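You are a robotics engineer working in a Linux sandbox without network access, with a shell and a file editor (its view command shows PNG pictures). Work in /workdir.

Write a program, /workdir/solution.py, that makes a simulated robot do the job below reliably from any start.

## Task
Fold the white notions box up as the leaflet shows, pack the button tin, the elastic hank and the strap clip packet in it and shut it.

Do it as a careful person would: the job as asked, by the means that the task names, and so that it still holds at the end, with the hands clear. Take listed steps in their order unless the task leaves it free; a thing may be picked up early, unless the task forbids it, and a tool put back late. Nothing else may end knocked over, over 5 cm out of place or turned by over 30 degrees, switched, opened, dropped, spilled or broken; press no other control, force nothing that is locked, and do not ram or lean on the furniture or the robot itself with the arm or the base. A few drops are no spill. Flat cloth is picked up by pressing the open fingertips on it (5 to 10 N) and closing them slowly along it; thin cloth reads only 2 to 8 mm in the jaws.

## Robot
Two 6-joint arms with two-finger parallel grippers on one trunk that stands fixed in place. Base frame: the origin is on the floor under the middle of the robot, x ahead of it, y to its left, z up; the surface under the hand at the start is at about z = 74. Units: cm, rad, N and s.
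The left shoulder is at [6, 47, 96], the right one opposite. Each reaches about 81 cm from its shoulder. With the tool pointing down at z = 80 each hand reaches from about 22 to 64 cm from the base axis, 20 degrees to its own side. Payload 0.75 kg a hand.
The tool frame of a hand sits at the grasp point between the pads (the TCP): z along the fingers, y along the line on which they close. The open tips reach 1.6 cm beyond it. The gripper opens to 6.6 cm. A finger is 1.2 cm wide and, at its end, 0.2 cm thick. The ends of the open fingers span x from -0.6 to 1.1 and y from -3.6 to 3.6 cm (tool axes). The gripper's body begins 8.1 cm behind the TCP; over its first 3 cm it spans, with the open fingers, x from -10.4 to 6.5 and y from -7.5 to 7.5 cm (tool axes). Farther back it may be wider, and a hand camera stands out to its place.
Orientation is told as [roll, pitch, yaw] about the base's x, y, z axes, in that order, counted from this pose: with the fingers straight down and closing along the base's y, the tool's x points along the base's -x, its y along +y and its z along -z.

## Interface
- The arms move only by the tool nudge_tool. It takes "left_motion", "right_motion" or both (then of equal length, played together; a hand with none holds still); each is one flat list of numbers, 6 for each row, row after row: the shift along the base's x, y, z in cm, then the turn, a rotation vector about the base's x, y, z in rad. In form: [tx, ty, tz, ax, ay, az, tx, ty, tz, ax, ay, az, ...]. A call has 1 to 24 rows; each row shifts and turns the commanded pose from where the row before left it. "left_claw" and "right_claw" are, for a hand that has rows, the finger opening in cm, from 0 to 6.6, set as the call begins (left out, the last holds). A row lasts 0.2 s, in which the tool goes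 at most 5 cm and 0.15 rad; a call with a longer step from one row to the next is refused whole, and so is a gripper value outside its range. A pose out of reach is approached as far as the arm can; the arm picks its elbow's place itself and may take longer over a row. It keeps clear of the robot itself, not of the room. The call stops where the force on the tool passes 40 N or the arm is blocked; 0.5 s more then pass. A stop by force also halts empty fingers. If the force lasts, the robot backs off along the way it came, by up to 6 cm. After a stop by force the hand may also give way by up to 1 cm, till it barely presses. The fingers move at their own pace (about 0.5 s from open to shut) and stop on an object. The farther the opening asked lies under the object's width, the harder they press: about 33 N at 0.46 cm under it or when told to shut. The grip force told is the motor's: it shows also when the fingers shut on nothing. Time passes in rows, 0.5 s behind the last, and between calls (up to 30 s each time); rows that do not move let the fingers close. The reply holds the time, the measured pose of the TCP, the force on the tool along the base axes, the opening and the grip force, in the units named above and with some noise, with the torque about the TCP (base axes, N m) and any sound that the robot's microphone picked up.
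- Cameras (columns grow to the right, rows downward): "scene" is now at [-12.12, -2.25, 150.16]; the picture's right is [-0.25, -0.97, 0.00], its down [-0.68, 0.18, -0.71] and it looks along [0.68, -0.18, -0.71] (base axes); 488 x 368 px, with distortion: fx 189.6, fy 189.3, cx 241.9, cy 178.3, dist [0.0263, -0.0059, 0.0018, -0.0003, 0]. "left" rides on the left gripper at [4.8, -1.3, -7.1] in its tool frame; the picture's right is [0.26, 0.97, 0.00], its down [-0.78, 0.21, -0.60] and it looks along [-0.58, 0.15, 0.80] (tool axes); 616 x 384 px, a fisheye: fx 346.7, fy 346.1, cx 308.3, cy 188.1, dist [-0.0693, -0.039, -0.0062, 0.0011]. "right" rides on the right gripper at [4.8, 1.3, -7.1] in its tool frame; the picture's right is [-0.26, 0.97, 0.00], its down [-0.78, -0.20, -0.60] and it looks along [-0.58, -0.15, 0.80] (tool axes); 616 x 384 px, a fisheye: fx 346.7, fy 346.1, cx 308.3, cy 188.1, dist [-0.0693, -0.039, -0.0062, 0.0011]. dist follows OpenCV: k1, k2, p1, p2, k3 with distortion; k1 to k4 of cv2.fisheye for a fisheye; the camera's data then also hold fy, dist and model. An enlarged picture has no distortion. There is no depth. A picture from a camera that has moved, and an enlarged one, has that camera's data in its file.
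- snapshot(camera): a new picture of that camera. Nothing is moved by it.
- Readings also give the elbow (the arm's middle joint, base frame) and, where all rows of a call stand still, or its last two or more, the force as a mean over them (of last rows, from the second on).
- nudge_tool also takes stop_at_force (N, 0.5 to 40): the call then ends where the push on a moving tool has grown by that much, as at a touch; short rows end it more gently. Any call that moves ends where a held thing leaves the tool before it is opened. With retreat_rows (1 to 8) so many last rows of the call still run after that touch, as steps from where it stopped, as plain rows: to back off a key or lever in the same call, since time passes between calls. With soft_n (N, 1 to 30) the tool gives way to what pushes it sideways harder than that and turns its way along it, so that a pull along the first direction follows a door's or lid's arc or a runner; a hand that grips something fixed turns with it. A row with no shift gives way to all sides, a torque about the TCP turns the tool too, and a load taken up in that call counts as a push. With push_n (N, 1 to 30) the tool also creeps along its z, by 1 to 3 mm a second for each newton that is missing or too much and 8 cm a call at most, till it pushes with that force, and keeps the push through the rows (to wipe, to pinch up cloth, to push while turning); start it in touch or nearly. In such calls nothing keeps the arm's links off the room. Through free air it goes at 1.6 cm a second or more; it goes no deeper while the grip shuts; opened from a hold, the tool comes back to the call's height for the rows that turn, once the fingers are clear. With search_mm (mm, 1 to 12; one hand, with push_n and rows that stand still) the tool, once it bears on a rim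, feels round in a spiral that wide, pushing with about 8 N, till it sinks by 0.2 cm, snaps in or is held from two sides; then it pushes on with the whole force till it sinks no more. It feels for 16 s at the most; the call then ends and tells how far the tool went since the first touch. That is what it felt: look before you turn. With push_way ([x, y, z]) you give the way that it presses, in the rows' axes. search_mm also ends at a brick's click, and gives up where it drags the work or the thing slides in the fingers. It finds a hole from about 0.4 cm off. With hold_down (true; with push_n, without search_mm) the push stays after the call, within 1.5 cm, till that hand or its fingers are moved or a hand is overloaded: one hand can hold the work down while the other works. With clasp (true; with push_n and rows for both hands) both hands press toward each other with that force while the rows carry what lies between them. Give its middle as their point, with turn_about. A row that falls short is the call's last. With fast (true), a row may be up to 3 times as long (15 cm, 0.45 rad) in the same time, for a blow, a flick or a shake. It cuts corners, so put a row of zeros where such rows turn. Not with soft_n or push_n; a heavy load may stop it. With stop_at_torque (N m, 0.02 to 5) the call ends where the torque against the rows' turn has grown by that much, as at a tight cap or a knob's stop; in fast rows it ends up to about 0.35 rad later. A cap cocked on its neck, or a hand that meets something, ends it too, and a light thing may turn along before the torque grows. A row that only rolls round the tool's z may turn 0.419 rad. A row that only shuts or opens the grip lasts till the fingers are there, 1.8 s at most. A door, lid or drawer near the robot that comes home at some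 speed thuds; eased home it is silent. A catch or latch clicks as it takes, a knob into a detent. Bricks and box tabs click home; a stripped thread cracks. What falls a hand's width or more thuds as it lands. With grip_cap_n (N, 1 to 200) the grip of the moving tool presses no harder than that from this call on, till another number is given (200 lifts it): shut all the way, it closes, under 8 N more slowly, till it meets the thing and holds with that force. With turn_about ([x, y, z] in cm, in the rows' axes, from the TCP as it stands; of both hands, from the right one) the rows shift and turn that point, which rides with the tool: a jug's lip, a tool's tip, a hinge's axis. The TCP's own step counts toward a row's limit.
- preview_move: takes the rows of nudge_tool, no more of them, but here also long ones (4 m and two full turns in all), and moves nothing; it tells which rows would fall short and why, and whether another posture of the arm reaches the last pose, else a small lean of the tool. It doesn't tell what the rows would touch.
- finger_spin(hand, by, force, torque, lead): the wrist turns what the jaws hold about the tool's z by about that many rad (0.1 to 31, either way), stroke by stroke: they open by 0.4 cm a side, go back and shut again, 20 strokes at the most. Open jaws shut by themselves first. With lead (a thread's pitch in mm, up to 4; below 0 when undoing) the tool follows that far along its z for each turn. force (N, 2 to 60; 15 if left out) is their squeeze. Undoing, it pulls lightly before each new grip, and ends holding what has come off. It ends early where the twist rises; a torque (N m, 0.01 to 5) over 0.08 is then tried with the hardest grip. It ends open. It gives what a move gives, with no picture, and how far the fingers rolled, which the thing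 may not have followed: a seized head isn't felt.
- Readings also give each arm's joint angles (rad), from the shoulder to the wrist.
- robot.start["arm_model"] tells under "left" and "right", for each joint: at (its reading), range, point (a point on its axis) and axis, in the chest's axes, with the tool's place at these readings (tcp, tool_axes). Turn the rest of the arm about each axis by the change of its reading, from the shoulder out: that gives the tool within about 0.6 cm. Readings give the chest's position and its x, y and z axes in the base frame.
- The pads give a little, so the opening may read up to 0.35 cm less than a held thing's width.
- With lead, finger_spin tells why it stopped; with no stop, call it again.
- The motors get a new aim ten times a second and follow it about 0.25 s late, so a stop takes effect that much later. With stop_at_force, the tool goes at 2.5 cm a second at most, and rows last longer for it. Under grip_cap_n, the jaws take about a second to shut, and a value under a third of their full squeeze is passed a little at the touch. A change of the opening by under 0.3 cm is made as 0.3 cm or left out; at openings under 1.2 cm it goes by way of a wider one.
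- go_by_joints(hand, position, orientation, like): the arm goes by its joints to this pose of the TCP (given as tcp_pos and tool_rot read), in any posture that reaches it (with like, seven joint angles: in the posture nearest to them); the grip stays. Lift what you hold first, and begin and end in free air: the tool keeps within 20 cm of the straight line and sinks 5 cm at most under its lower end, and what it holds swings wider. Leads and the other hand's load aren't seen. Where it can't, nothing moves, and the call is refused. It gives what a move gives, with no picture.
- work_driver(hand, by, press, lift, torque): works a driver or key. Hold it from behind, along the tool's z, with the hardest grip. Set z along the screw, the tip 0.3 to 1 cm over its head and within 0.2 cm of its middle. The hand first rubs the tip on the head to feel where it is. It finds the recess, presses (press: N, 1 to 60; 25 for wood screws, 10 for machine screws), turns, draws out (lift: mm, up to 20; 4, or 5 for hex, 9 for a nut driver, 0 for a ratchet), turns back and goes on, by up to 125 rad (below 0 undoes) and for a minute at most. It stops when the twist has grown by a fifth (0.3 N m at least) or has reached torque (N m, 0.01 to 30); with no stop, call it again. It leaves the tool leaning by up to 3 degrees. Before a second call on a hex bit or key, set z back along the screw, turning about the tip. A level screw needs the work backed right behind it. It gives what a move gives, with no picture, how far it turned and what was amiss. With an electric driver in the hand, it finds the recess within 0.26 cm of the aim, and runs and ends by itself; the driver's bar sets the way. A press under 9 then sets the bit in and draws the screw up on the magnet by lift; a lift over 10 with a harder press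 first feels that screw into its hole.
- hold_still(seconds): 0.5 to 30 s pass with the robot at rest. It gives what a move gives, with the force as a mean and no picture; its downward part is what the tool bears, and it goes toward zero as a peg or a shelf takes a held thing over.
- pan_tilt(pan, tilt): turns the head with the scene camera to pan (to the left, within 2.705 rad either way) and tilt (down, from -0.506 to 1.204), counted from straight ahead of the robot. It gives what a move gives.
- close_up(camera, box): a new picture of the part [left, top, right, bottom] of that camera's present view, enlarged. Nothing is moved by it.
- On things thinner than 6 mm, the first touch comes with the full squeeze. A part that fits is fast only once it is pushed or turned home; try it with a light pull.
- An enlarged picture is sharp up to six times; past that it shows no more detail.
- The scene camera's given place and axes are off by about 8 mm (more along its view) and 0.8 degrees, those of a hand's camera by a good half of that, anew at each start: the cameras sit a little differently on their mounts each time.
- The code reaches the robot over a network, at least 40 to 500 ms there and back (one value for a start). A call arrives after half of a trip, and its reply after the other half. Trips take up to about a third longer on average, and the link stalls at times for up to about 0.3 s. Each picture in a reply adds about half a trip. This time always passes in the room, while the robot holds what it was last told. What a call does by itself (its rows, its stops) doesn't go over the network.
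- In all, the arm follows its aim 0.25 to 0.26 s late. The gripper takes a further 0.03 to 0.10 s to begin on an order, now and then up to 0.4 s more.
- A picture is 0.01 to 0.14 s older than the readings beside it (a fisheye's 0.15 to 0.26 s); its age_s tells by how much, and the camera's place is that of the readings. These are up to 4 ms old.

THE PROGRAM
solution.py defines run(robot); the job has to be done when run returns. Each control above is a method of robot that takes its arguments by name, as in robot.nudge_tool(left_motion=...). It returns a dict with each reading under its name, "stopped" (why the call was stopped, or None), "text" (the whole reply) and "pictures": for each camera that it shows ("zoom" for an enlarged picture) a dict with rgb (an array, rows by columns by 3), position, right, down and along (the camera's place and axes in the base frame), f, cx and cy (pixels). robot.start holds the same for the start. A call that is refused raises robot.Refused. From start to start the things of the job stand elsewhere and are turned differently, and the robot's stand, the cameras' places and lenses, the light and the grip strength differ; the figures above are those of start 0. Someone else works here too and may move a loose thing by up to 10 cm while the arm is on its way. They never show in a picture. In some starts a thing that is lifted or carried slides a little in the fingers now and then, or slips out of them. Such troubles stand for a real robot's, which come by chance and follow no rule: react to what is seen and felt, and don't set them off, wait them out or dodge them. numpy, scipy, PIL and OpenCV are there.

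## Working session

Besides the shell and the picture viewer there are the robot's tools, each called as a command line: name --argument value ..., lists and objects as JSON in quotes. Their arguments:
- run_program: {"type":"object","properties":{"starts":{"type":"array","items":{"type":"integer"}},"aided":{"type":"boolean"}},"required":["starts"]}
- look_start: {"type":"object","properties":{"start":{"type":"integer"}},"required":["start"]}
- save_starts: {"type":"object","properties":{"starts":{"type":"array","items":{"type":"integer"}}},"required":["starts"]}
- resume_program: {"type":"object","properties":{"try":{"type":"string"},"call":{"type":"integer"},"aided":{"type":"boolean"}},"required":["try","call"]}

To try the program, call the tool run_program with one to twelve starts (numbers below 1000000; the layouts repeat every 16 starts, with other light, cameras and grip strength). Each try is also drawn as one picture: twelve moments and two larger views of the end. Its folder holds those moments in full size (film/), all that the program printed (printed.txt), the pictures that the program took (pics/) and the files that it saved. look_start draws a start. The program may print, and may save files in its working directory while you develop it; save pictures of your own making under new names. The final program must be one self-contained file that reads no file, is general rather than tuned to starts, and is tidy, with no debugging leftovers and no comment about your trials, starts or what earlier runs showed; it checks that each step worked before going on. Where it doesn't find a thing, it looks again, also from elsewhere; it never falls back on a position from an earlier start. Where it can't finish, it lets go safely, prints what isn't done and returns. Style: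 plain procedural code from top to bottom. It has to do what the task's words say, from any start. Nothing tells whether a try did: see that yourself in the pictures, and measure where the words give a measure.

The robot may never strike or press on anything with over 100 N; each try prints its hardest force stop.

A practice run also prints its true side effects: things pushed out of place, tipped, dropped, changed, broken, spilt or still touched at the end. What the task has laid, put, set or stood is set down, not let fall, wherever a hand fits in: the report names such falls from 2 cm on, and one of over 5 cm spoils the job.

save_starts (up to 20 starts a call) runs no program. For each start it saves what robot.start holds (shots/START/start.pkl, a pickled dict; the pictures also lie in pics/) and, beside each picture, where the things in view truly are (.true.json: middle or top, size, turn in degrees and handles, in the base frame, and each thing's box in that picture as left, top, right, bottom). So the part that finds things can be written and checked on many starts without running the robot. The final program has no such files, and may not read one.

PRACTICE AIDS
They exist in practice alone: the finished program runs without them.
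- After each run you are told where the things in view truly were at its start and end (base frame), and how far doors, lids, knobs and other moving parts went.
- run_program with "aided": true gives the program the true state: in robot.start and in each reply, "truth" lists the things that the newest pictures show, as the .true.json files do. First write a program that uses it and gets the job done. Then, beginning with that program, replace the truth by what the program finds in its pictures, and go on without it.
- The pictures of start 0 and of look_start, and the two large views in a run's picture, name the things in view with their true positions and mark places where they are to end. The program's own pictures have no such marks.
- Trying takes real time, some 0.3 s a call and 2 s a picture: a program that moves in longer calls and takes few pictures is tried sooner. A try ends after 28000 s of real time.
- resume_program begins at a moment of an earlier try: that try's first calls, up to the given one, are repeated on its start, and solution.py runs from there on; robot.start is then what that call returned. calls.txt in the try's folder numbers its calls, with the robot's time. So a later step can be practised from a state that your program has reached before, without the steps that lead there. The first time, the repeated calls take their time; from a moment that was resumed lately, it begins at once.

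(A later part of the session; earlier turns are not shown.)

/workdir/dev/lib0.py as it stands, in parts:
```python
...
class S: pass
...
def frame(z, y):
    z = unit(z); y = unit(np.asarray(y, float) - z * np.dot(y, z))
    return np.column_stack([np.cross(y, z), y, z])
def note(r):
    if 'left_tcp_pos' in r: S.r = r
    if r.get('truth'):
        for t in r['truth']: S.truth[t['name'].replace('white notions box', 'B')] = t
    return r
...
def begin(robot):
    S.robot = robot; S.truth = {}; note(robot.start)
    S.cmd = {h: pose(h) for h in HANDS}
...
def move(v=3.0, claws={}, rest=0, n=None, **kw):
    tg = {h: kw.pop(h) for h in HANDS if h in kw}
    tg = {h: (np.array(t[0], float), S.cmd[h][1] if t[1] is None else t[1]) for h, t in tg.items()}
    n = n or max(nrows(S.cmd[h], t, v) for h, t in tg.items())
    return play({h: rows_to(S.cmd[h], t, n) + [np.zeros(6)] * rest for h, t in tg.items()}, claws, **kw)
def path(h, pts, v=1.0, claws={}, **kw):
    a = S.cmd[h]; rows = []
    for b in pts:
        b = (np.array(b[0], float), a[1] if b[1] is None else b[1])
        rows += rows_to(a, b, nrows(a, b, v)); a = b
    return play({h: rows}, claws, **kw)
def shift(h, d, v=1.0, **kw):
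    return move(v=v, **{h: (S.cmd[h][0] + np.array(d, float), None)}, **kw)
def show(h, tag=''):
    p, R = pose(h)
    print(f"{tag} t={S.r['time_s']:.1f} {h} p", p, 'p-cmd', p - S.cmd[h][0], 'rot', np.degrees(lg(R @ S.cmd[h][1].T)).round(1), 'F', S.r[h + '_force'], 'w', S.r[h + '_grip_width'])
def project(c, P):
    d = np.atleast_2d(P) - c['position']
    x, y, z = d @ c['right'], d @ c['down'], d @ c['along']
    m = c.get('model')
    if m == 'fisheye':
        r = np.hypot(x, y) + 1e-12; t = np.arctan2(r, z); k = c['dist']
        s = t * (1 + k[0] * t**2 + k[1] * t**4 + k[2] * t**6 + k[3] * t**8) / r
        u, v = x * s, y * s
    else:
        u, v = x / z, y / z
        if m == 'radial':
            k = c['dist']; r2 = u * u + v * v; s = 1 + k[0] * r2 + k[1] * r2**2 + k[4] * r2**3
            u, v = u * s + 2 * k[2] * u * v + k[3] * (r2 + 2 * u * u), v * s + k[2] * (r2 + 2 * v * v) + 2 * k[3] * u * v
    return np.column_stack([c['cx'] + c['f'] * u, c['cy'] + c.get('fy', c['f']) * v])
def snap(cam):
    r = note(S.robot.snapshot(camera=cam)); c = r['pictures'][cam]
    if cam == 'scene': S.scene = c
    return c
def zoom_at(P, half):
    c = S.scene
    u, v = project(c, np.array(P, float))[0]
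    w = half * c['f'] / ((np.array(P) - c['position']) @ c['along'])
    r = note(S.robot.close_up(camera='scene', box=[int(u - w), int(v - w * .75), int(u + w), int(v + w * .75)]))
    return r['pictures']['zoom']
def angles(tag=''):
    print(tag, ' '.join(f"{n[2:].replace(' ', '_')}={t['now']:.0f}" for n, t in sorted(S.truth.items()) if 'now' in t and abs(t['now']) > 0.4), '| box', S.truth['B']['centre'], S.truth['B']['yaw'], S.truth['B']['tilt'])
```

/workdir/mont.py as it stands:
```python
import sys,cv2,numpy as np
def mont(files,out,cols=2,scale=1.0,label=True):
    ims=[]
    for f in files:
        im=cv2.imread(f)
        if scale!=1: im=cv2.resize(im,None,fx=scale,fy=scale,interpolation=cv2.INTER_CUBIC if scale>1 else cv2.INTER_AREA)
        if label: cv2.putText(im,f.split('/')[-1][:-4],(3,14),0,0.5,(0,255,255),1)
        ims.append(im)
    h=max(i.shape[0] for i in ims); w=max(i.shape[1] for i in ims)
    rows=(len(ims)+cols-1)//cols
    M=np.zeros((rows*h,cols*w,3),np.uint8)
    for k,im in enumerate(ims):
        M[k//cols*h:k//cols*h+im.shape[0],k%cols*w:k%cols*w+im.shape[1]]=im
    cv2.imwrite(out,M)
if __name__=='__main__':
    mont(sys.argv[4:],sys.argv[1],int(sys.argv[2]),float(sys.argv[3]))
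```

View /workdir/tmp/m.png

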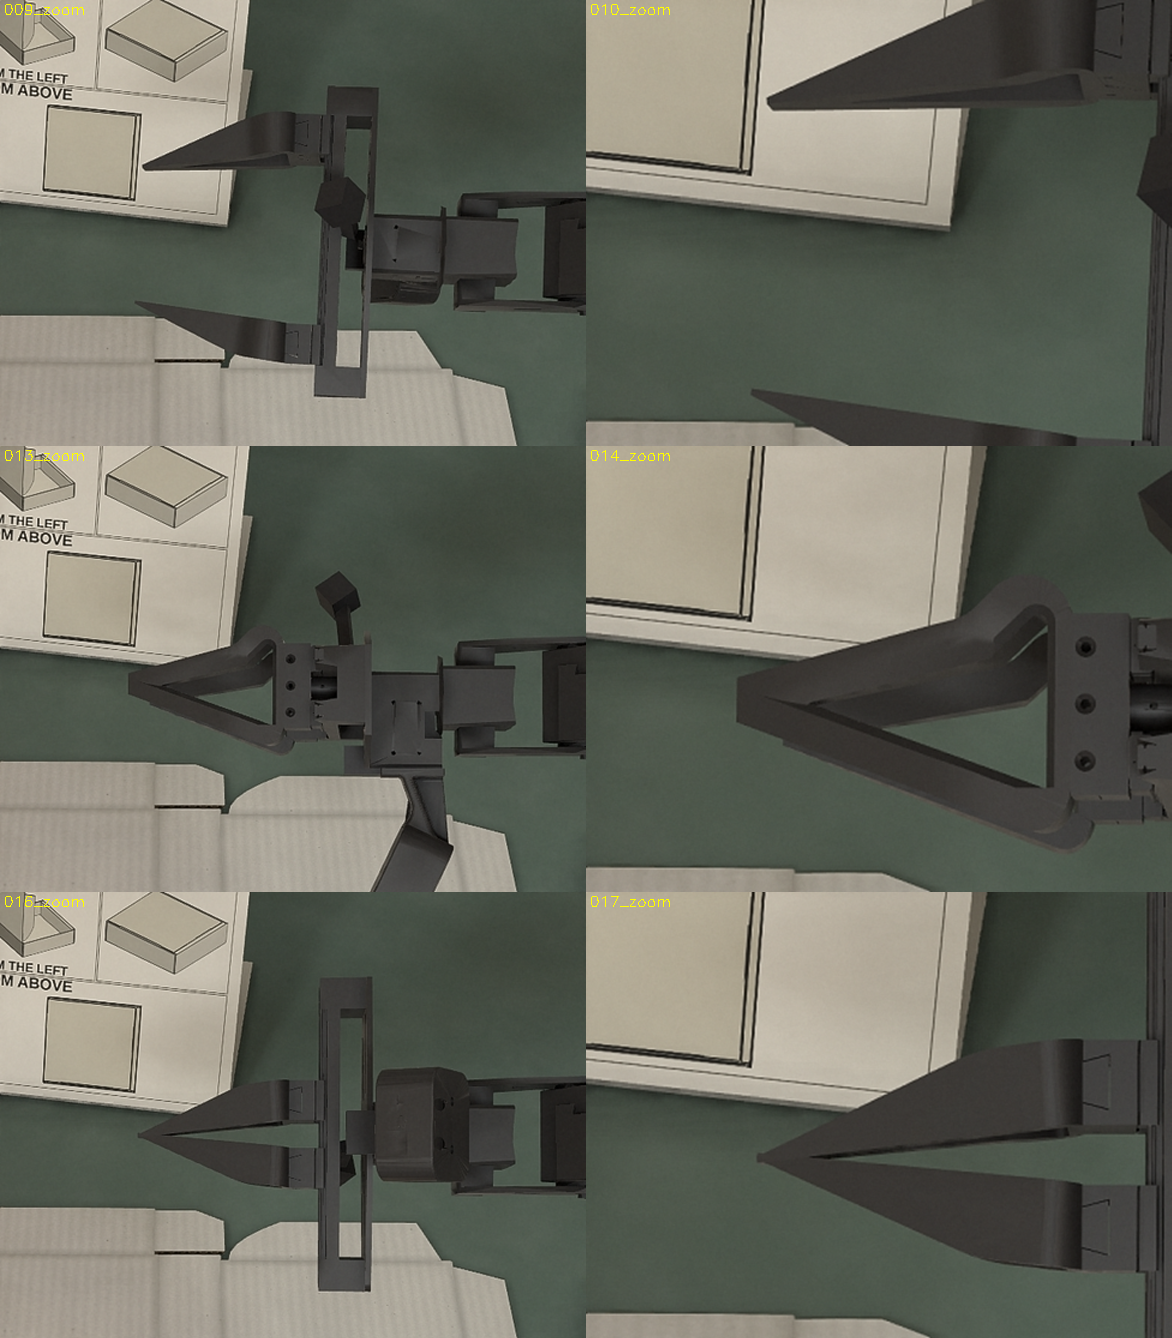

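```bash
cd /workdir; cat > dev/ortho.py <<'EOF'
import sys; sys.path.insert(0,'/workdir/dev')
from lib0 import *
def loadpic(f):
    c=json.load(open(f[:-4]+'.json'))
    for k in ('position','right','down','along'): c[k]=np.array(c[k])
    c['rgb']=cv2.imread(f)[:,:,::-1].copy(); return c
def ortho(c,x0,x1,y0,y1,s,z=74.3):
    xs=np.arange(x1,x0,-1/s); ys=np.arange(y1,y0,-1/s)
    X,Y=np.meshgrid(xs,ys,indexing='ij')
    uv=project(c,np.column_stack([X.ravel(),Y.ravel(),np.full(X.size,z)])).astype(np.float32).reshape(X.shape+(2,))
    return cv2.remap(c['rgb'],uv[...,0],uv[...,1],cv2.INTER_LINEAR)
if __name__=='__main__':
    ims=[]
    for i in range(16):
        s=pickle.load(open(f'shots/{i}/start.pkl','rb'))
        im=ortho(s['pictures']['scene'],10,80,-60,60,3.3,74)[:,:,::-1].copy()
        for x in range(20,80,10): cv2.line(im,(0,int((80-x)*3.3)),(12,int((80-x)*3.3)),(0,255,255),1); cv2.putText(im,str(x),(13,int((80-x)*3.3)+4),0,.35,(0,255,255))
        cv2.line(im,(198,0),(198,240),(0,255,255),1)
        cv2.putText(im,str(i),(350,25),0,0.8,(0,0,255),2)
        ims.append(im)
    cv2.imwrite('tmp/m.png',np.vstack([np.hstack(ims[r*4:r*4+4]) for r in range(4)]))
EOF
python3 dev/ortho.py; for i in $(seq 0 15); do python3 -c "
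import json
t={}
for c in ['scene','left','right']:
  for th in json.load(open('shots/$i/pics/000_%s.true.json'%c))['things']: t[th['name']]=th
print($i, t.get('blue sample shorts',{}).get('centre'), [n for n in t if 'notions' not in n])"; done
```

```text
0 [60.0, 49.3, 77.1] ['button tin', 'elastic hank', 'strap clip packet', 'blue sample shorts']
1 None ['button tin', 'elastic hank', 'strap clip packet']
2 None ['button tin', 'elastic hank', 'strap clip packet']
3 None ['button tin', 'elastic hank', 'strap clip packet']
4 None ['button tin', 'elastic hank', 'strap clip packet']
5 None ['button tin', 'elastic hank', 'strap clip packet']
6 None ['button tin', 'elastic hank', 'strap clip packet']
7 None ['button tin', 'elastic hank', 'strap clip packet']
8 None ['button tin', 'elastic hank', 'strap clip packet']
9 None ['button tin', 'elastic hank', 'strap clip packet']
10 None ['button tin', 'elastic hank', 'strap clip packet']
11 None ['button tin', 'elastic hank', 'strap clip packet', 'box leaflet']
12 None ['button tin', 'elastic hank', 'strap clip packet']
13 None ['button tin', 'elastic hank', 'strap clip packet']
14 None ['button tin', 'elastic hank', 'strap clip packet']
15 None ['button tin', 'elastic hank', 'strap clip packet']
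```

View /workdir/tmp/m.png

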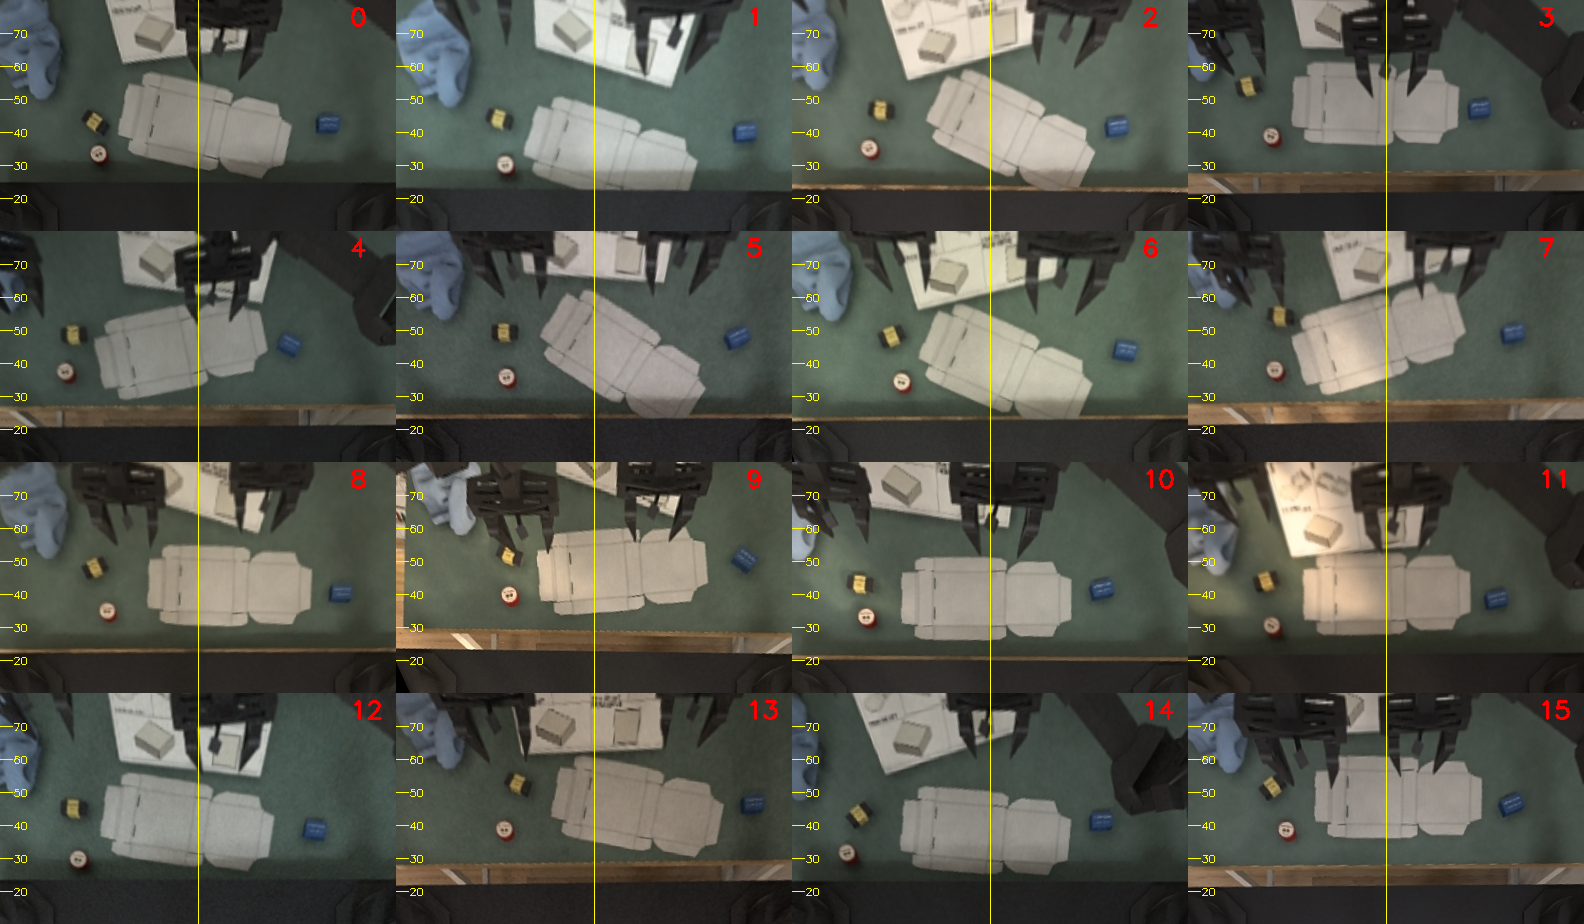

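```bash
cd /workdir; cat > dev/e2.py <<'EOF'
def run(robot):
    begin(robot)
    B=np.array([40.4,8.5,74.0])
    RL=frame([0.1,-0.45,-1],[1,0,0])
    RR=frame([0,0,-1],[-1,0,0])
    note(robot.pan_tilt(pan=0.0, tilt=0.9)); snap('scene')
    hold=B+[2,5,0.3]
    move(left=(hold-1.6*RL[:,2]+[0,0,2],RL), right=(B+[-13.3+3.3,-4,1.6+2],RR),claws={'left':0,'right':6.6},rest=2)
    show('left'); show('right')
    zoom_at(B,20)
    for i in range(9):
        move(left=(S.cmd['left'][0]+[0,0,-.4],None), right=(S.cmd['right'][0]+[0,0,-.4 if i<7 else 0],None))
        show('left'); show('right')
    zoom_at(B+[-10,-3,0],10); snap('right'); snap('left')
    for i in range(5):
        shift('right',[0.3,0,0.1]); show('right')
    zoom_at(B+[-10,-3,0],10); angles()
    for i in range(4):
        shift('right',[0.15,0,0.5]); show('right'); zoom_at(B+[-10,-3,0],10); angles()
EOF
cat dev/lib0.py dev/e2.py > solution.py
```

```text
(no output)
```

run_program --starts '[10]' --aided true

```text
start 10: the program ran to its end; ended at 21 s after 30 calls; force stops 1, the hardest at 40 N; side effects: notions box is still touched; picture: runs/007_start10/film.png
truly, at the start (base frame, cm): white notions box middle [40.4, 8.5, 74.1], turned 180.0 degrees; button tin middle [33.7, 36.0, 75.0], turned -88.0 degrees; white notions box inside top [40.4, 8.3, 74.3], turned 180.0 degrees; elastic hank middle [44.0, 38.2, 74.9], turned -96.0 degrees; strap clip packet middle [42.7, -33.1, 75.0], turned -77.0 degrees; white notions box inner wall middle [40.4, 24.2, 74.1], turned to 0.0 degrees (shut 90.0, open 0.0); white notions box wall top middle [40.4, 21.8, 74.1], turned to -0.0 degrees (shut 90.0, open 0.0); white notions box front wall middle [40.4, 19.3, 74.1],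 turned to -0.0 degrees (shut 90.0, open 0.0); white notions box right front ear middle [30.1, 19.5, 74.1], turned to -0.0 degrees (shut 90.0, open 0.0); white notions box left front ear middle [50.7, 19.5, 74.1], turned to -0.0 degrees (shut 90.0, open 0.0); white notions box right back ear middle [30.1, -2.3, 74.1], turned to 0.0 degrees (shut 90.0, open 0.0); white notions box right side middle [30.1, 8.5, 74.1], turned to 0.0 degrees (shut 90.0, open 0.0); white notions box right lid wing middle [31.0, -12.9, 74.1], turned to 0.0 degrees (shut 90.0, open 0.0); white notions box back wall middle [40.4, -2.4, 74.1], turned to -0.0 degrees (shut 90.0, open 0.0); white notions box lid middle [40.4, -12.7, 74.1], turned to 0.0 degrees (shut 90.0, open 0.0); white notions box left side middle [50.7, 8.4, 74.1], turned to 0.0 degrees (shut 90.0, open 0.0)
truly, at the end (base frame, cm): white notions box middle [41.0, 7.9, 74.1], turned 179.0 degrees; button tin middle [33.7, 36.0, 75.0], turned -88.0 degrees; elastic hank middle [44.0, 38.2, 74.9], turned -96.0 degrees; strap clip packet middle [42.7, -33.1, 75.0], turned -77.0 degrees; white notions box right side middle [30.7, 8.1, 74.2], turned to 0.1 degrees (shut 90.0, open 0.0); white notions box front wall middle [41.2, 18.7, 74.2], turned to 0.0 degrees (shut 90.0, open 0.0); white notions box right back ear middle [30.5, -2.7, 74.2], turned to 0.1 degrees (shut 90.0, open 0.0); white notions box wall top middle [41.3, 21.2, 74.2], turned to -0.0 degrees (shut 90.0, open 0.0); white notions box inner wall middle [41.3, 23.7, 74.2], turned to -0.0 degrees (shut 90.0, open 0.0); white notions box left side middle [51.4, 7.7, 74.2], turned to 0.0 degrees (shut 90.0, open 0.0); white notions box left front ear middle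 [51.5, 18.7, 74.2], turned to 0.0 degrees (shut 90.0, open 0.0); white notions box back wall middle [40.8, -2.9, 74.2], turned to 0.0 degrees (shut 90.0, open 0.0); white notions box right front ear middle [31.0, 19.1, 74.2], turned to 0.0 degrees (shut 90.0, open 0.0); white notions box right lid wing middle [31.3, -13.3, 74.2], turned to 0.0 degrees (shut 90.0, open 0.0); white notions box left back ear middle [51.1, -3.1, 74.2], turned to 0.0 degrees (shut 90.0, open 0.0); white notions box lid middle [40.6, -13.2, 74.2], turned to -0.0 degrees (shut 90.0, open 0.0)
truly, parts that move: white notions box inner wall turns from 90 (shut) to 0 (open) degrees: 0 at the start, 0 to 0 on the way, -0 at the end; white notions box wall top turns from 90 (shut) to 0 (open) degrees: -0 at the start, -0 to -0 on the way, -0 at the end; white notions box front wall turns from 90 (shut) to 0 (open) degrees: -0 at the start, -0 to -0 on the way, 0 at the end; white notions box right front ear turns from 90 (shut) to 0 (open) degrees: -0 at the start, -0 to -0 on the way, 0 at the end; white notions box left front ear turns from 90 (shut) to 0 (open) degrees: -0 at the start, -0 to -0 on the way, 0 at the end; white notions box right back ear turns from 90 (shut) to 0 (open) degrees: 0 at the start, 0 to 0.1 on the way, 0.1 at the end; white notions box right side turns from 90 (shut) to 0 (open) degrees: 0 at the start, 0 to 0.1 on the way, 0.1 at the end; white notions box right lid wing turns from 90 (shut) to 0 (open) degrees: 0 at the start, 0 to 0 on the way, 0 at the end
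4.16 76.55] p-cmd [-0.07 -0.34  0.55] rot [-0.1  1.4 -0.2] F [-0.6, -1.2, 4.0] w 6.6
 t=8.8 left p [42.12 14.05 76.57] p-cmd [-0.13 -0.1   0.82] rot [-0.9  0.7 -0.5] F [-8.5, 6.9, 17.5] w 0.0
 t=8.8 right p [30.33  4.18 76.19] p-cmd [-0.07 -0.32  0.59] rot [-0.1  1.4 -0.2] F [-0.8, -1.1, 3.1] w 6.6
 t=9.6 left p [42.3  13.94 76.55] p-cmd [ 0.05 -0.21  1.2 ] rot [-1.2  0.5 -0.4] F [-11.8, 9.9, 24.4] w 0.0
 t=9.6 right p [30.34  4.18 75.88] p-cmd [-0.06 -0.32  0.68] rot [ 0.   1.4 -0.2] F [-1.0, -1.1, 5.6] w 6.6
 t=10.4 left p [42.36 13.89 76.56] p-cmd [ 0.11 -0.26  1.61] rot [-1.4  0.2 -0.5] F [-9.9, 10.0, 26.2] w 0.0
 t=10.4 right p [30.42  4.2  75.88] p-cmd [ 0.02 -0.3   1.08] rot [ 0.   1.4 -0.5] F [-3.4, -8.4, 10.2] w 6.58
 t=11.2 left p [42.48 13.84 76.56] p-cmd [ 0.23 -0.31  2.01] rot [-1.6 -0.  -0.6] F [-14.2, 13.3, 32.5] w 0.0
 t=11.2 right p [30.47  4.21 75.87] p-cmd [ 0.07 -0.29  1.07] rot [ 0.1  1.3 -0.8] F [-2.0, -6.5, 11.5] w 6.57
   STOP stopped in row 1 (left hand): the force on the tool passed its limit at 40 N (the readings are from after the stop); the commanded pose is now the measured one
 t=12.1 left p [42.68 13.75 76.69] p-cmd [ 0.43 -0.4   2.54] rot [-1.8 -0.6 -0.4] F [0.4, 0.7, 0.1] w 0.0
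 t=12.1 right p [30.49  4.23 75.9 ] p-cmd [ 0.09 -0.27  1.1 ] rot [ 0.1  1.3 -1. ] F [0.3, 2.3, 0.5] w 6.59
 t=13.3 right p [30.49  4.22 75.91] p-cmd [-0.21 -0.28  1.01] rot [ 0.1  1.4 -0.7] F [-5.1, -9.4, 0.5] w 6.59
 t=14.2 right p [30.91  4.3  76.32] p-cmd [-0.09 -0.2   1.32] rot [ 0.4  1.3 -0.9] F [-7.8, -15.3, 1.3] w 6.6
 t=14.9 right p [31.25  4.2  76.44] p-cmd [-0.05 -0.3   1.34] rot [ 0.5  1.3 -0.9] F [-7.2, -16.2, 1.8] w 6.6
 t=15.7 right p [31.49  4.34 76.6 ] p-cmd [-0.11 -0.16  1.4 ] rot [ 0.5  1.3 -0.9] F [-8.8, -16.5, 2.3] w 6.6
 t=16.5 right p [31.81  4.22 76.64] p-cmd [-0.09 -0.28  1.34] rot [ 0.5  1.3 -0.9] F [-8.6, -16.6, 1.9] w 6.6
  | box [41.0, 7.9, 74.1] 179.0 0
 t=17.4 right p [31.91  4.28 76.96] p-cmd [-0.14 -0.22  1.16] rot [ 0.3  1.4 -0.9] F [-8.7, -15.5, 2.0] w 6.6
  | box [41.0, 7.9, 74.1] 179.0 0
 t=18.5 right p [32.09  4.22 77.26] p-cmd [-0.11 -0.28  0.96] rot [ 0.2  1.5 -0.9] F [-7.2, -13.4, 0.2] w 6.6
  | box [41.0, 7.9, 74.1] 179.0 0
 t=19.4 right p [32.21  4.2  77.61] p-cmd [-0.14 -0.3   0.81] rot [ 0.   1.6 -0.8] F [-6.1, -10.5, -0.3] w 6.6
  | box [41.0, 7.9, 74.1] 179.0 0
 t=20.4 right p [32.32  4.15 77.88] p-cmd [-0.18 -0.35  0.58] rot [-0.2  1.7 -0.8] F [-5.1, -9.0, -1.5] w 6.6
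  | box [41.0, 7.9, 74.1] 179.0 0
```

```bash
cd /workdir; head -12 runs/007_start10/printed.txt; python3 mont.py tmp/m.png 3 1.0 $(ls runs/007_start10/pics/*.png | grep -v -e _scene -e 000_)
```

```text
 t=4.7 left p [41.76 14.32 77.53] p-cmd [-0.49  0.17 -0.22] rot [ 0.   1.4 -0.5] F [-7.6, 4.7, 4.2] w 0.0
 t=4.7 right p [30.19  3.87 77.82] p-cmd [-0.21 -0.63  0.22] rot [-0.8  1.7 -0.2] F [-6.7, -14.7, 2.3] w 6.6
 t=5.6 left p [41.72 14.31 77.18] p-cmd [-0.53  0.16 -0.17] rot [ 0.   1.5 -0.6] F [-5.9, 4.5, 3.5] w 0.0
 t=5.6 right p [30.22  3.98 77.46] p-cmd [-0.18 -0.52  0.26] rot [-0.7  1.7 -0.2] F [-7.2, -14.7, 3.1] w 6.6
 t=6.4 left p [41.75 14.3  76.8 ] p-cmd [-0.5   0.15 -0.15] rot [ 0.   1.5 -0.6] F [-6.4, 3.8, 3.6] w 0.0
 t=6.4 right p [30.33  4.18 77.47] p-cmd [-0.07 -0.32  0.67] rot [-0.1  1.4 -0.2] F [0.8, 0.4, 3.9] w 6.6
 t=7.2 left p [41.83 14.26 76.62] p-cmd [-0.42  0.11  0.07] rot [-0.2  1.3 -0.5] F [-4.7, 4.3, 7.2] w 0.0
 t=7.2 right p [30.33  4.18 76.99] p-cmd [-0.07 -0.32  0.59] rot [-0.1  1.4 -0.2] F [0.4, -0.5, 2.4] w 6.6
 t=8.0 left p [41.92 14.17 76.57] p-cmd [-0.33  0.02  0.42] rot [-0.5  1.1 -0.6] F [-8.1, 6.4, 12.7] w 0.0
 t=8.0 right p [30.33  4.16 76.55] p-cmd [-0.07 -0.34  0.55] rot [-0.1  1.4 -0.2] F [-0.6, -1.2, 4.0] w 6.6
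 t=8.8 left p [42.12 14.05 76.57] p-cmd [-0.13 -0.1   0.82] rot [-0.9  0.7 -0.5] F [-8.5, 6.9, 17.5] w 0.0
 t=8.8 right p [30.33  4.18 76.19] p-cmd [-0.07 -0.32  0.59] rot [-0.1  1.4 -0.2] F [-0.8, -1.1, 3.1] w 6.6
```

View /workdir/tmp/m.png

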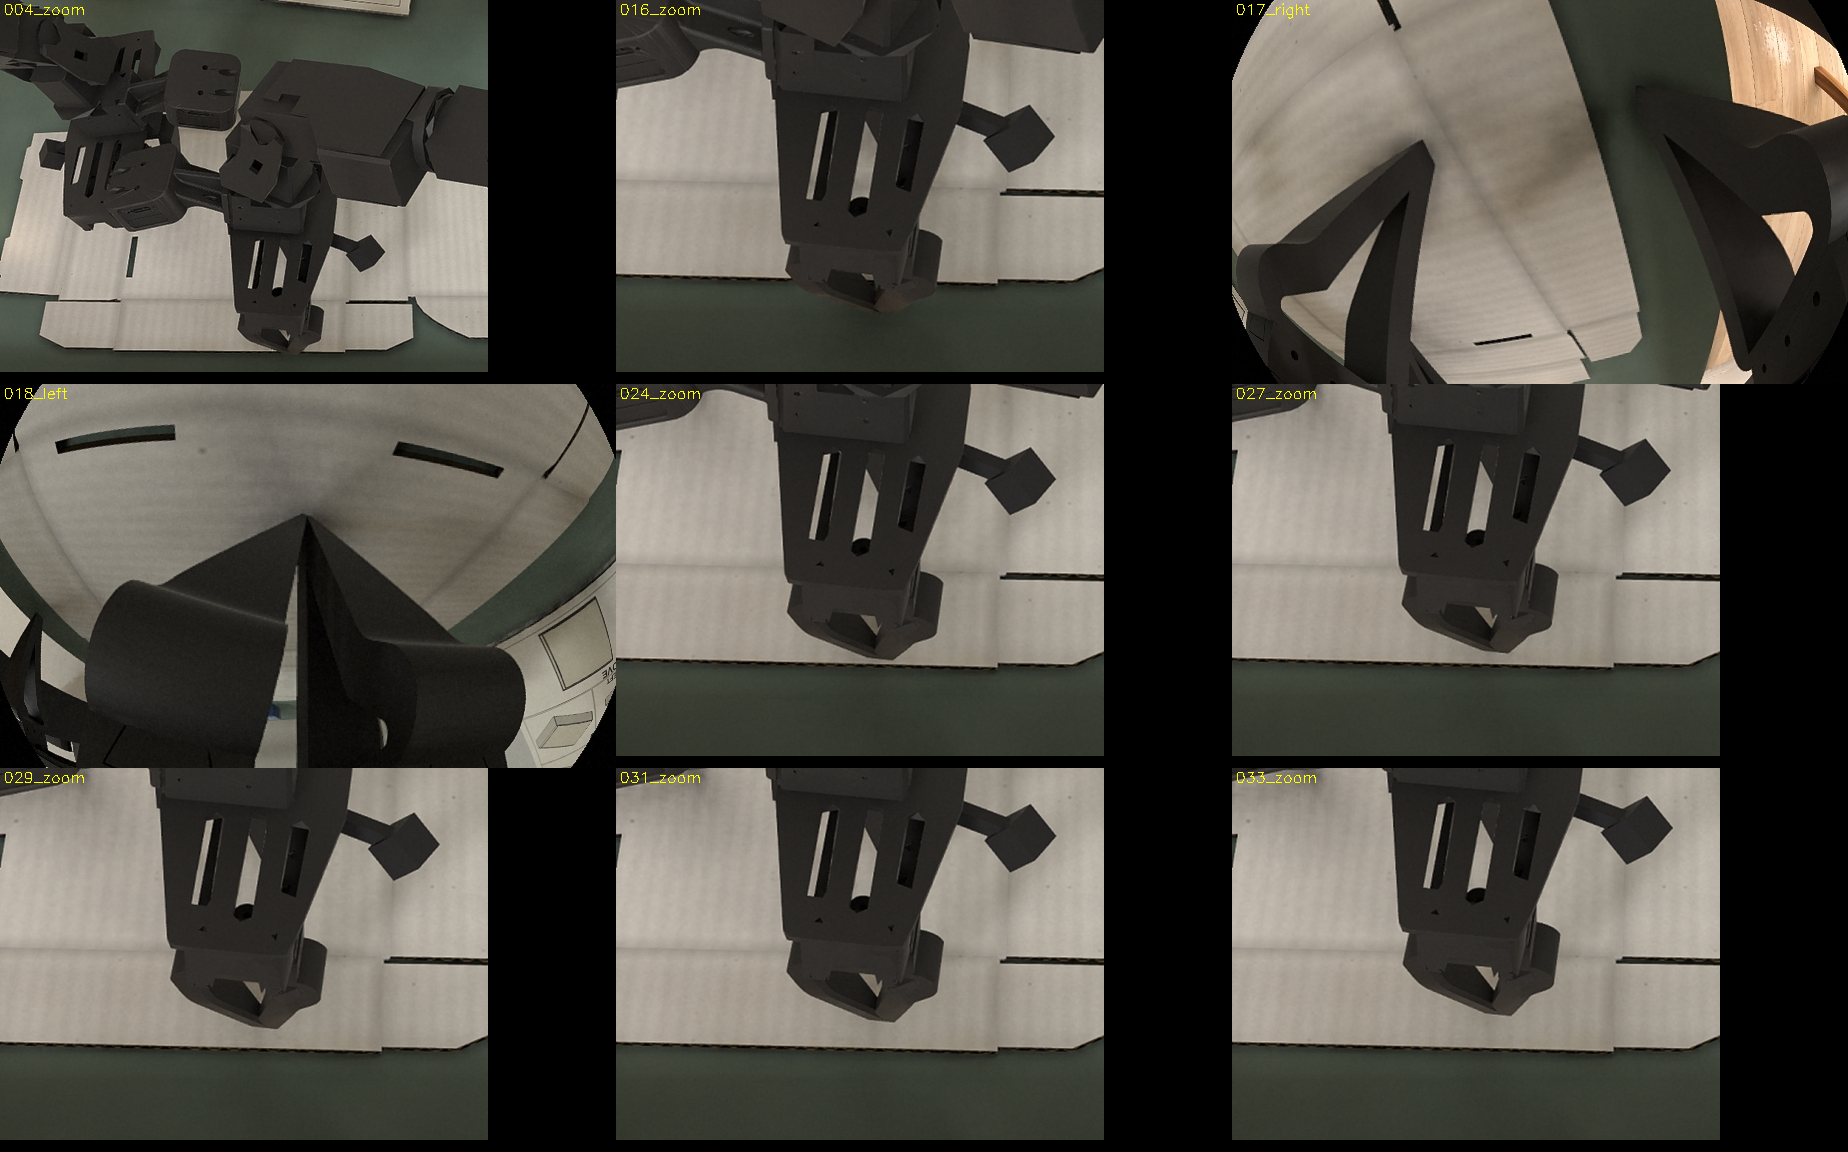

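```bash
cd /workdir; python3 mont.py tmp/x.png 1 1 start0/pics/000_scene.png; cat > dev/fitdims.py <<'EOF'
import json,numpy as np
from scipy.optimize import least_squares
obs=[];keys=[]
y0=[]
for i in range(16):
    t={}
    for c in ['scene','left','right']:
        for th in json.load(open(f'/workdir/shots/{i}/pics/000_{c}.true.json'))['things']: t[th['name']]=th
    b=t['white notions box']; y0.append([b['centre'][0],b['centre'][1],np.radians(b['yaw']-180)])
    for n,th in t.items():
        if 'notions' not in n: continue
        for k in ('centre','pivot','handles','top'):
            if k in th:
                p=th[k][0] if k=='handles' else th[k]
                key=(n[18:],k)
                if key not in keys: keys.append(key)
                obs.append((i,keys.index(key),p[0],p[1]))
obs=np.array(obs); I=obs[:,0].astype(int);K=obs[:,1].astype(int)
def res(x):
    P=x[:48].reshape(16,3)[I]; L=x[48:].reshape(-1,2)
    l=L[K];c,s=np.cos(P[:,2]),np.sin(P[:,2])
    return np.r_[P[:,0]+c*l[:,0]-s*l[:,1]-obs[:,2],P[:,1]+s*l[:,0]+c*l[:,1]-obs[:,3],100*L[keys.index(('','centre'))],100*(L[keys.index(('lid','centre'))][0]-L[keys.index(('inner wall','centre'))][0])]
r=least_squares(res,np.r_[np.ravel(y0),np.zeros(2*len(keys))])
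L=r.x[48:].reshape(-1,2)
for k in sorted(keys): print(k,L[keys.index(k)].round(2),end='; ')
print(r.fun.std())
P=r.x[:48].reshape(16,3); P[:,2]=(P[:,2]+np.pi)%(2*np.pi)-np.pi; np.save('/workdir/dev/boxposes.npy',P); print(P[10],P[11],P[8])
EOF
python3 dev/fitdims.py; python3 - <<'EOF'
import sys; sys.path.insert(0,'/workdir/dev')
from ortho import *
ims=[];
for f in ['006','007','008','009']:
    c=loadpic(f'/workdir/runs/005_start10/pics/{f}_zoom.png')
    print(c['f'],c['cx'],c['cy'])
    ims.append(ortho(c,22,56,-28,31,28,74.3))
M=np.zeros_like(ims[0])
for im in ims:
    m=cv2.erode((im.max(2)>0).astype(np.uint8),np.ones((7,7)))>0; M[m]=im[m]
cv2.imwrite('/workdir/tmp/m.png',np.clip(M[:,:,::-1]*1.5,0,255).astype(np.uint8))
EOF
```

```text
('', 'centre') [ 0. -0.]; ('back wall', 'centre') [  0.   -10.84]; ('back wall', 'pivot') [-0.   -8.68]; ('front wall', 'centre') [1.000e-02 1.083e+01]; ('front wall', 'pivot') [-0.01  8.65]; ('inner wall', 'centre') [-1.000e-02  1.576e+01]; ('inner wall', 'handles') [-0.02 17.05]; ('inner wall', 'pivot') [-0.   13.63]; ('inside', 'top') [-0.   -0.19]; ('left back ear', 'centre') [ 10.3  -10.76]; ('left back ear', 'handles') [  9.41 -12.58]; ('left back ear', 'pivot') [10.39 -8.33]; ('left front ear', 'centre') [10.31 11.02]; ('left front ear', 'handles') [ 9.4  13.11]; ('left front ear', 'pivot') [10.39  8.32]; ('left lid wing', 'centre') [  9.34 -21.43]; ('left lid wing', 'handles') [ 10.41 -22.37]; ('left lid wing', 'pivot') [  7.69 -21.17]; ('left side', 'centre') [10.32 -0.02]; ('left side', 'pivot') [ 8.15 -0.01]; ('lid', 'centre') [-1.000e-02 -2.114e+01]; ('lid', 'pivot') [ 1.000e-02 -1.298e+01]; ('lid flap', 'centre') [-1.000e-02 -3.098e+01]; ('lid flap', 'handles') [ -0.   -31.98]; ('lid flap', 'pivot') [-2.000e-02 -2.928e+01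]; ('right back ear', 'centre') [-10.3  -10.77]; ('right back ear', 'handles') [ -9.88 -12.58]; ('right back ear', 'pivot') [-10.39  -8.33]; ('right front ear', 'centre') [-10.3   11.03]; ('right front ear', 'handles') [-9.87 13.12]; ('right front ear', 'pivot') [-10.39   8.32]; ('right lid wing', 'centre') [ -9.35 -21.42]; ('right lid wing', 'handles') [-10.4  -22.37]; ('right lid wing', 'pivot') [ -7.7  -21.15]; ('right side', 'centre') [-1.032e+01 -1.000e-02]; ('right side', 'pivot') [-8.14 -0.  ]; ('wall top', 'centre') [ 0.   13.31]; ('wall top', 'pivot') [1.000e-02 1.295e+01]; 0.02591618526888518
[ 4.04001114e+01  8.46864863e+00 -4.72058015e-04] [4.03455404e+01 7.75653555e+00 5.55671286e-03] [ 4.28707926e+01 -2.35125289e+00 -3.93168975e-02]
1542.3 634.3 10.6
1536.0 383.2 11.1
1534.4 115.3 11.2
1539.1 -92.6 11.0
```

View /workdir/tmp/m.png

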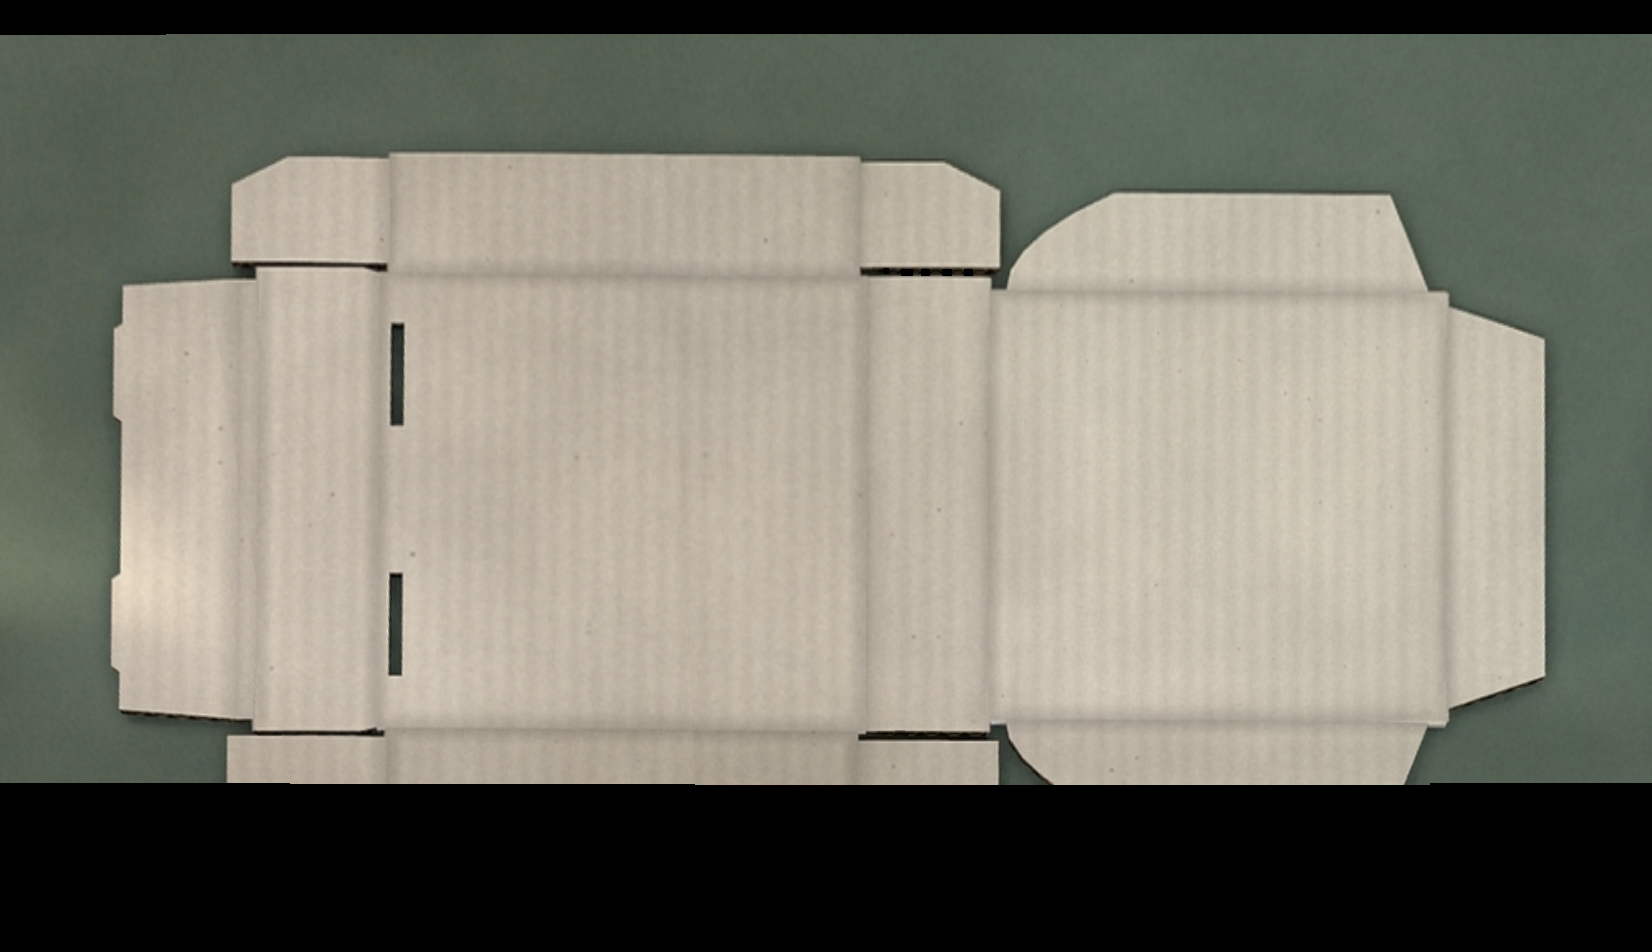

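```bash
cd /workdir; python3 - <<'EOF'
import numpy as np
from scipy.optimize import least_squares
np.set_printoptions(precision=2,suppress=True,linewidth=200)
P=dict(fe=[(388,157),(290,156),(232,184),(231,262),(386,263)],side=[(388,153),(861,157)],be=[(861,162),(944,163),(1000,190),(1000,268),(861,267)],
fw=[(256,268),(365,267),(386,272)],iw=[(256,279),(237,279),(123,286),(122,324),(114,328),(113,415),(122,421)],slot=[(392,324),(404,324),(403,425),(391,425)],
bw=[(861,276),(991,278)],lid=[(991,289),(1449,292)],wing=[(1006,289),(1010,270),(1023,250),(1047,229),(1078,210),(1114,193),(1391,194),(1429,291)],flap=[(1449,307),(1545,339)])
pairs=[((1545,339),(1545,677)),((1449,307),(1449,708)),((122,421),(120,573)),((113,415),(111,578)),((114,328),(111,665)),((123,286),(119,710)),((256,279),(253,719)),((256,268),(253,731)),((231,262),(227,736)),((861,276),(861,732)),((991,278),(990,731)),((861,267),(860,740)),((1000,268),(998,742)),((991,289),(991,722)),((1449,292),(1449,726)),((392,324),(389,675)),((403,425),(402,573))]
def T(h,p):
    p=np.atleast_2d(p).astype(float); q=np.column_stack([(503-p[:,1])/28,(624-p[:,0])/28.3,np.ones(len(p))])
    H=np.eye(3)+np.r_[h[:6],h[6:]*.01,0].reshape(3,3); q=q@H.T; return q[:,:2]/q[:,2:]
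def res(h):
    r=[]
    for a,b in pairs:
        a,b=T(h,a)[0],T(h,b)[0]; r+=[a[0]+b[0],a[1]-b[1]]
    s=T(h,P['side']); fe=T(h,P['fe']); be=T(h,P['be'])
    r+=[s[0,0]-12.49,s[1,0]-12.49,s[0,1]+s[1,1],T(h,P['flap'])[1,1]+32.68,fe[3,1]-13.72,be[3,1]+13.2,(fe[1,0]+fe[3,0])/2-10.3,(be[1,0]+be[3,0])/2-10.3,T(h,P['wing'])[5,0]-11.0,T(h,P['wing'])[6,0]-11.0]
    return np.array(r)
o=least_squares(res,np.zeros(8)); print(o.fun[-10:],o.fun.std(),o.x)
for k in P: print(k,T(o.x,P[k]).round(2).tolist())
EOF
```

```text
[-0.15 -0.14 -0.04  0.08  0.1  -0.1   0.   -0.01  0.14  0.19] 0.06169300167734737 [-0.   -0.01 -0.06  0.01 -0.   -0.06 -0.02  0.01]
fe [[12.2, 8.32], [12.2, 11.78], [11.18, 13.81], [8.4, 13.82], [8.41, 8.37]]
side [[12.34, 8.33], [12.35, -8.37]]
be [[12.17, -8.37], [12.16, -11.31], [11.21, -13.29], [8.42, -13.3], [8.42, -8.38]]
fw [[8.2, 12.94], [8.26, 9.11], [8.09, 8.37]]
iw [[7.8, 12.94], [7.8, 13.61], [7.51, 17.61], [6.16, 17.63], [6.02, 17.91], [2.92, 17.92], [2.71, 17.6]]
slot [[6.24, 8.14], [6.25, 7.72], [2.65, 7.73], [2.65, 8.15]]
bw [[8.09, -8.38], [8.06, -12.98]]
lid [[7.67, -12.98], [7.7, -29.2]]
wing [[7.67, -13.51], [8.35, -13.65], [9.07, -14.11], [9.83, -14.95], [10.52, -16.05], [11.14, -17.32], [11.19, -27.14], [7.73, -28.49]]
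flap [[7.16, -29.19], [6.05, -32.6]]
```

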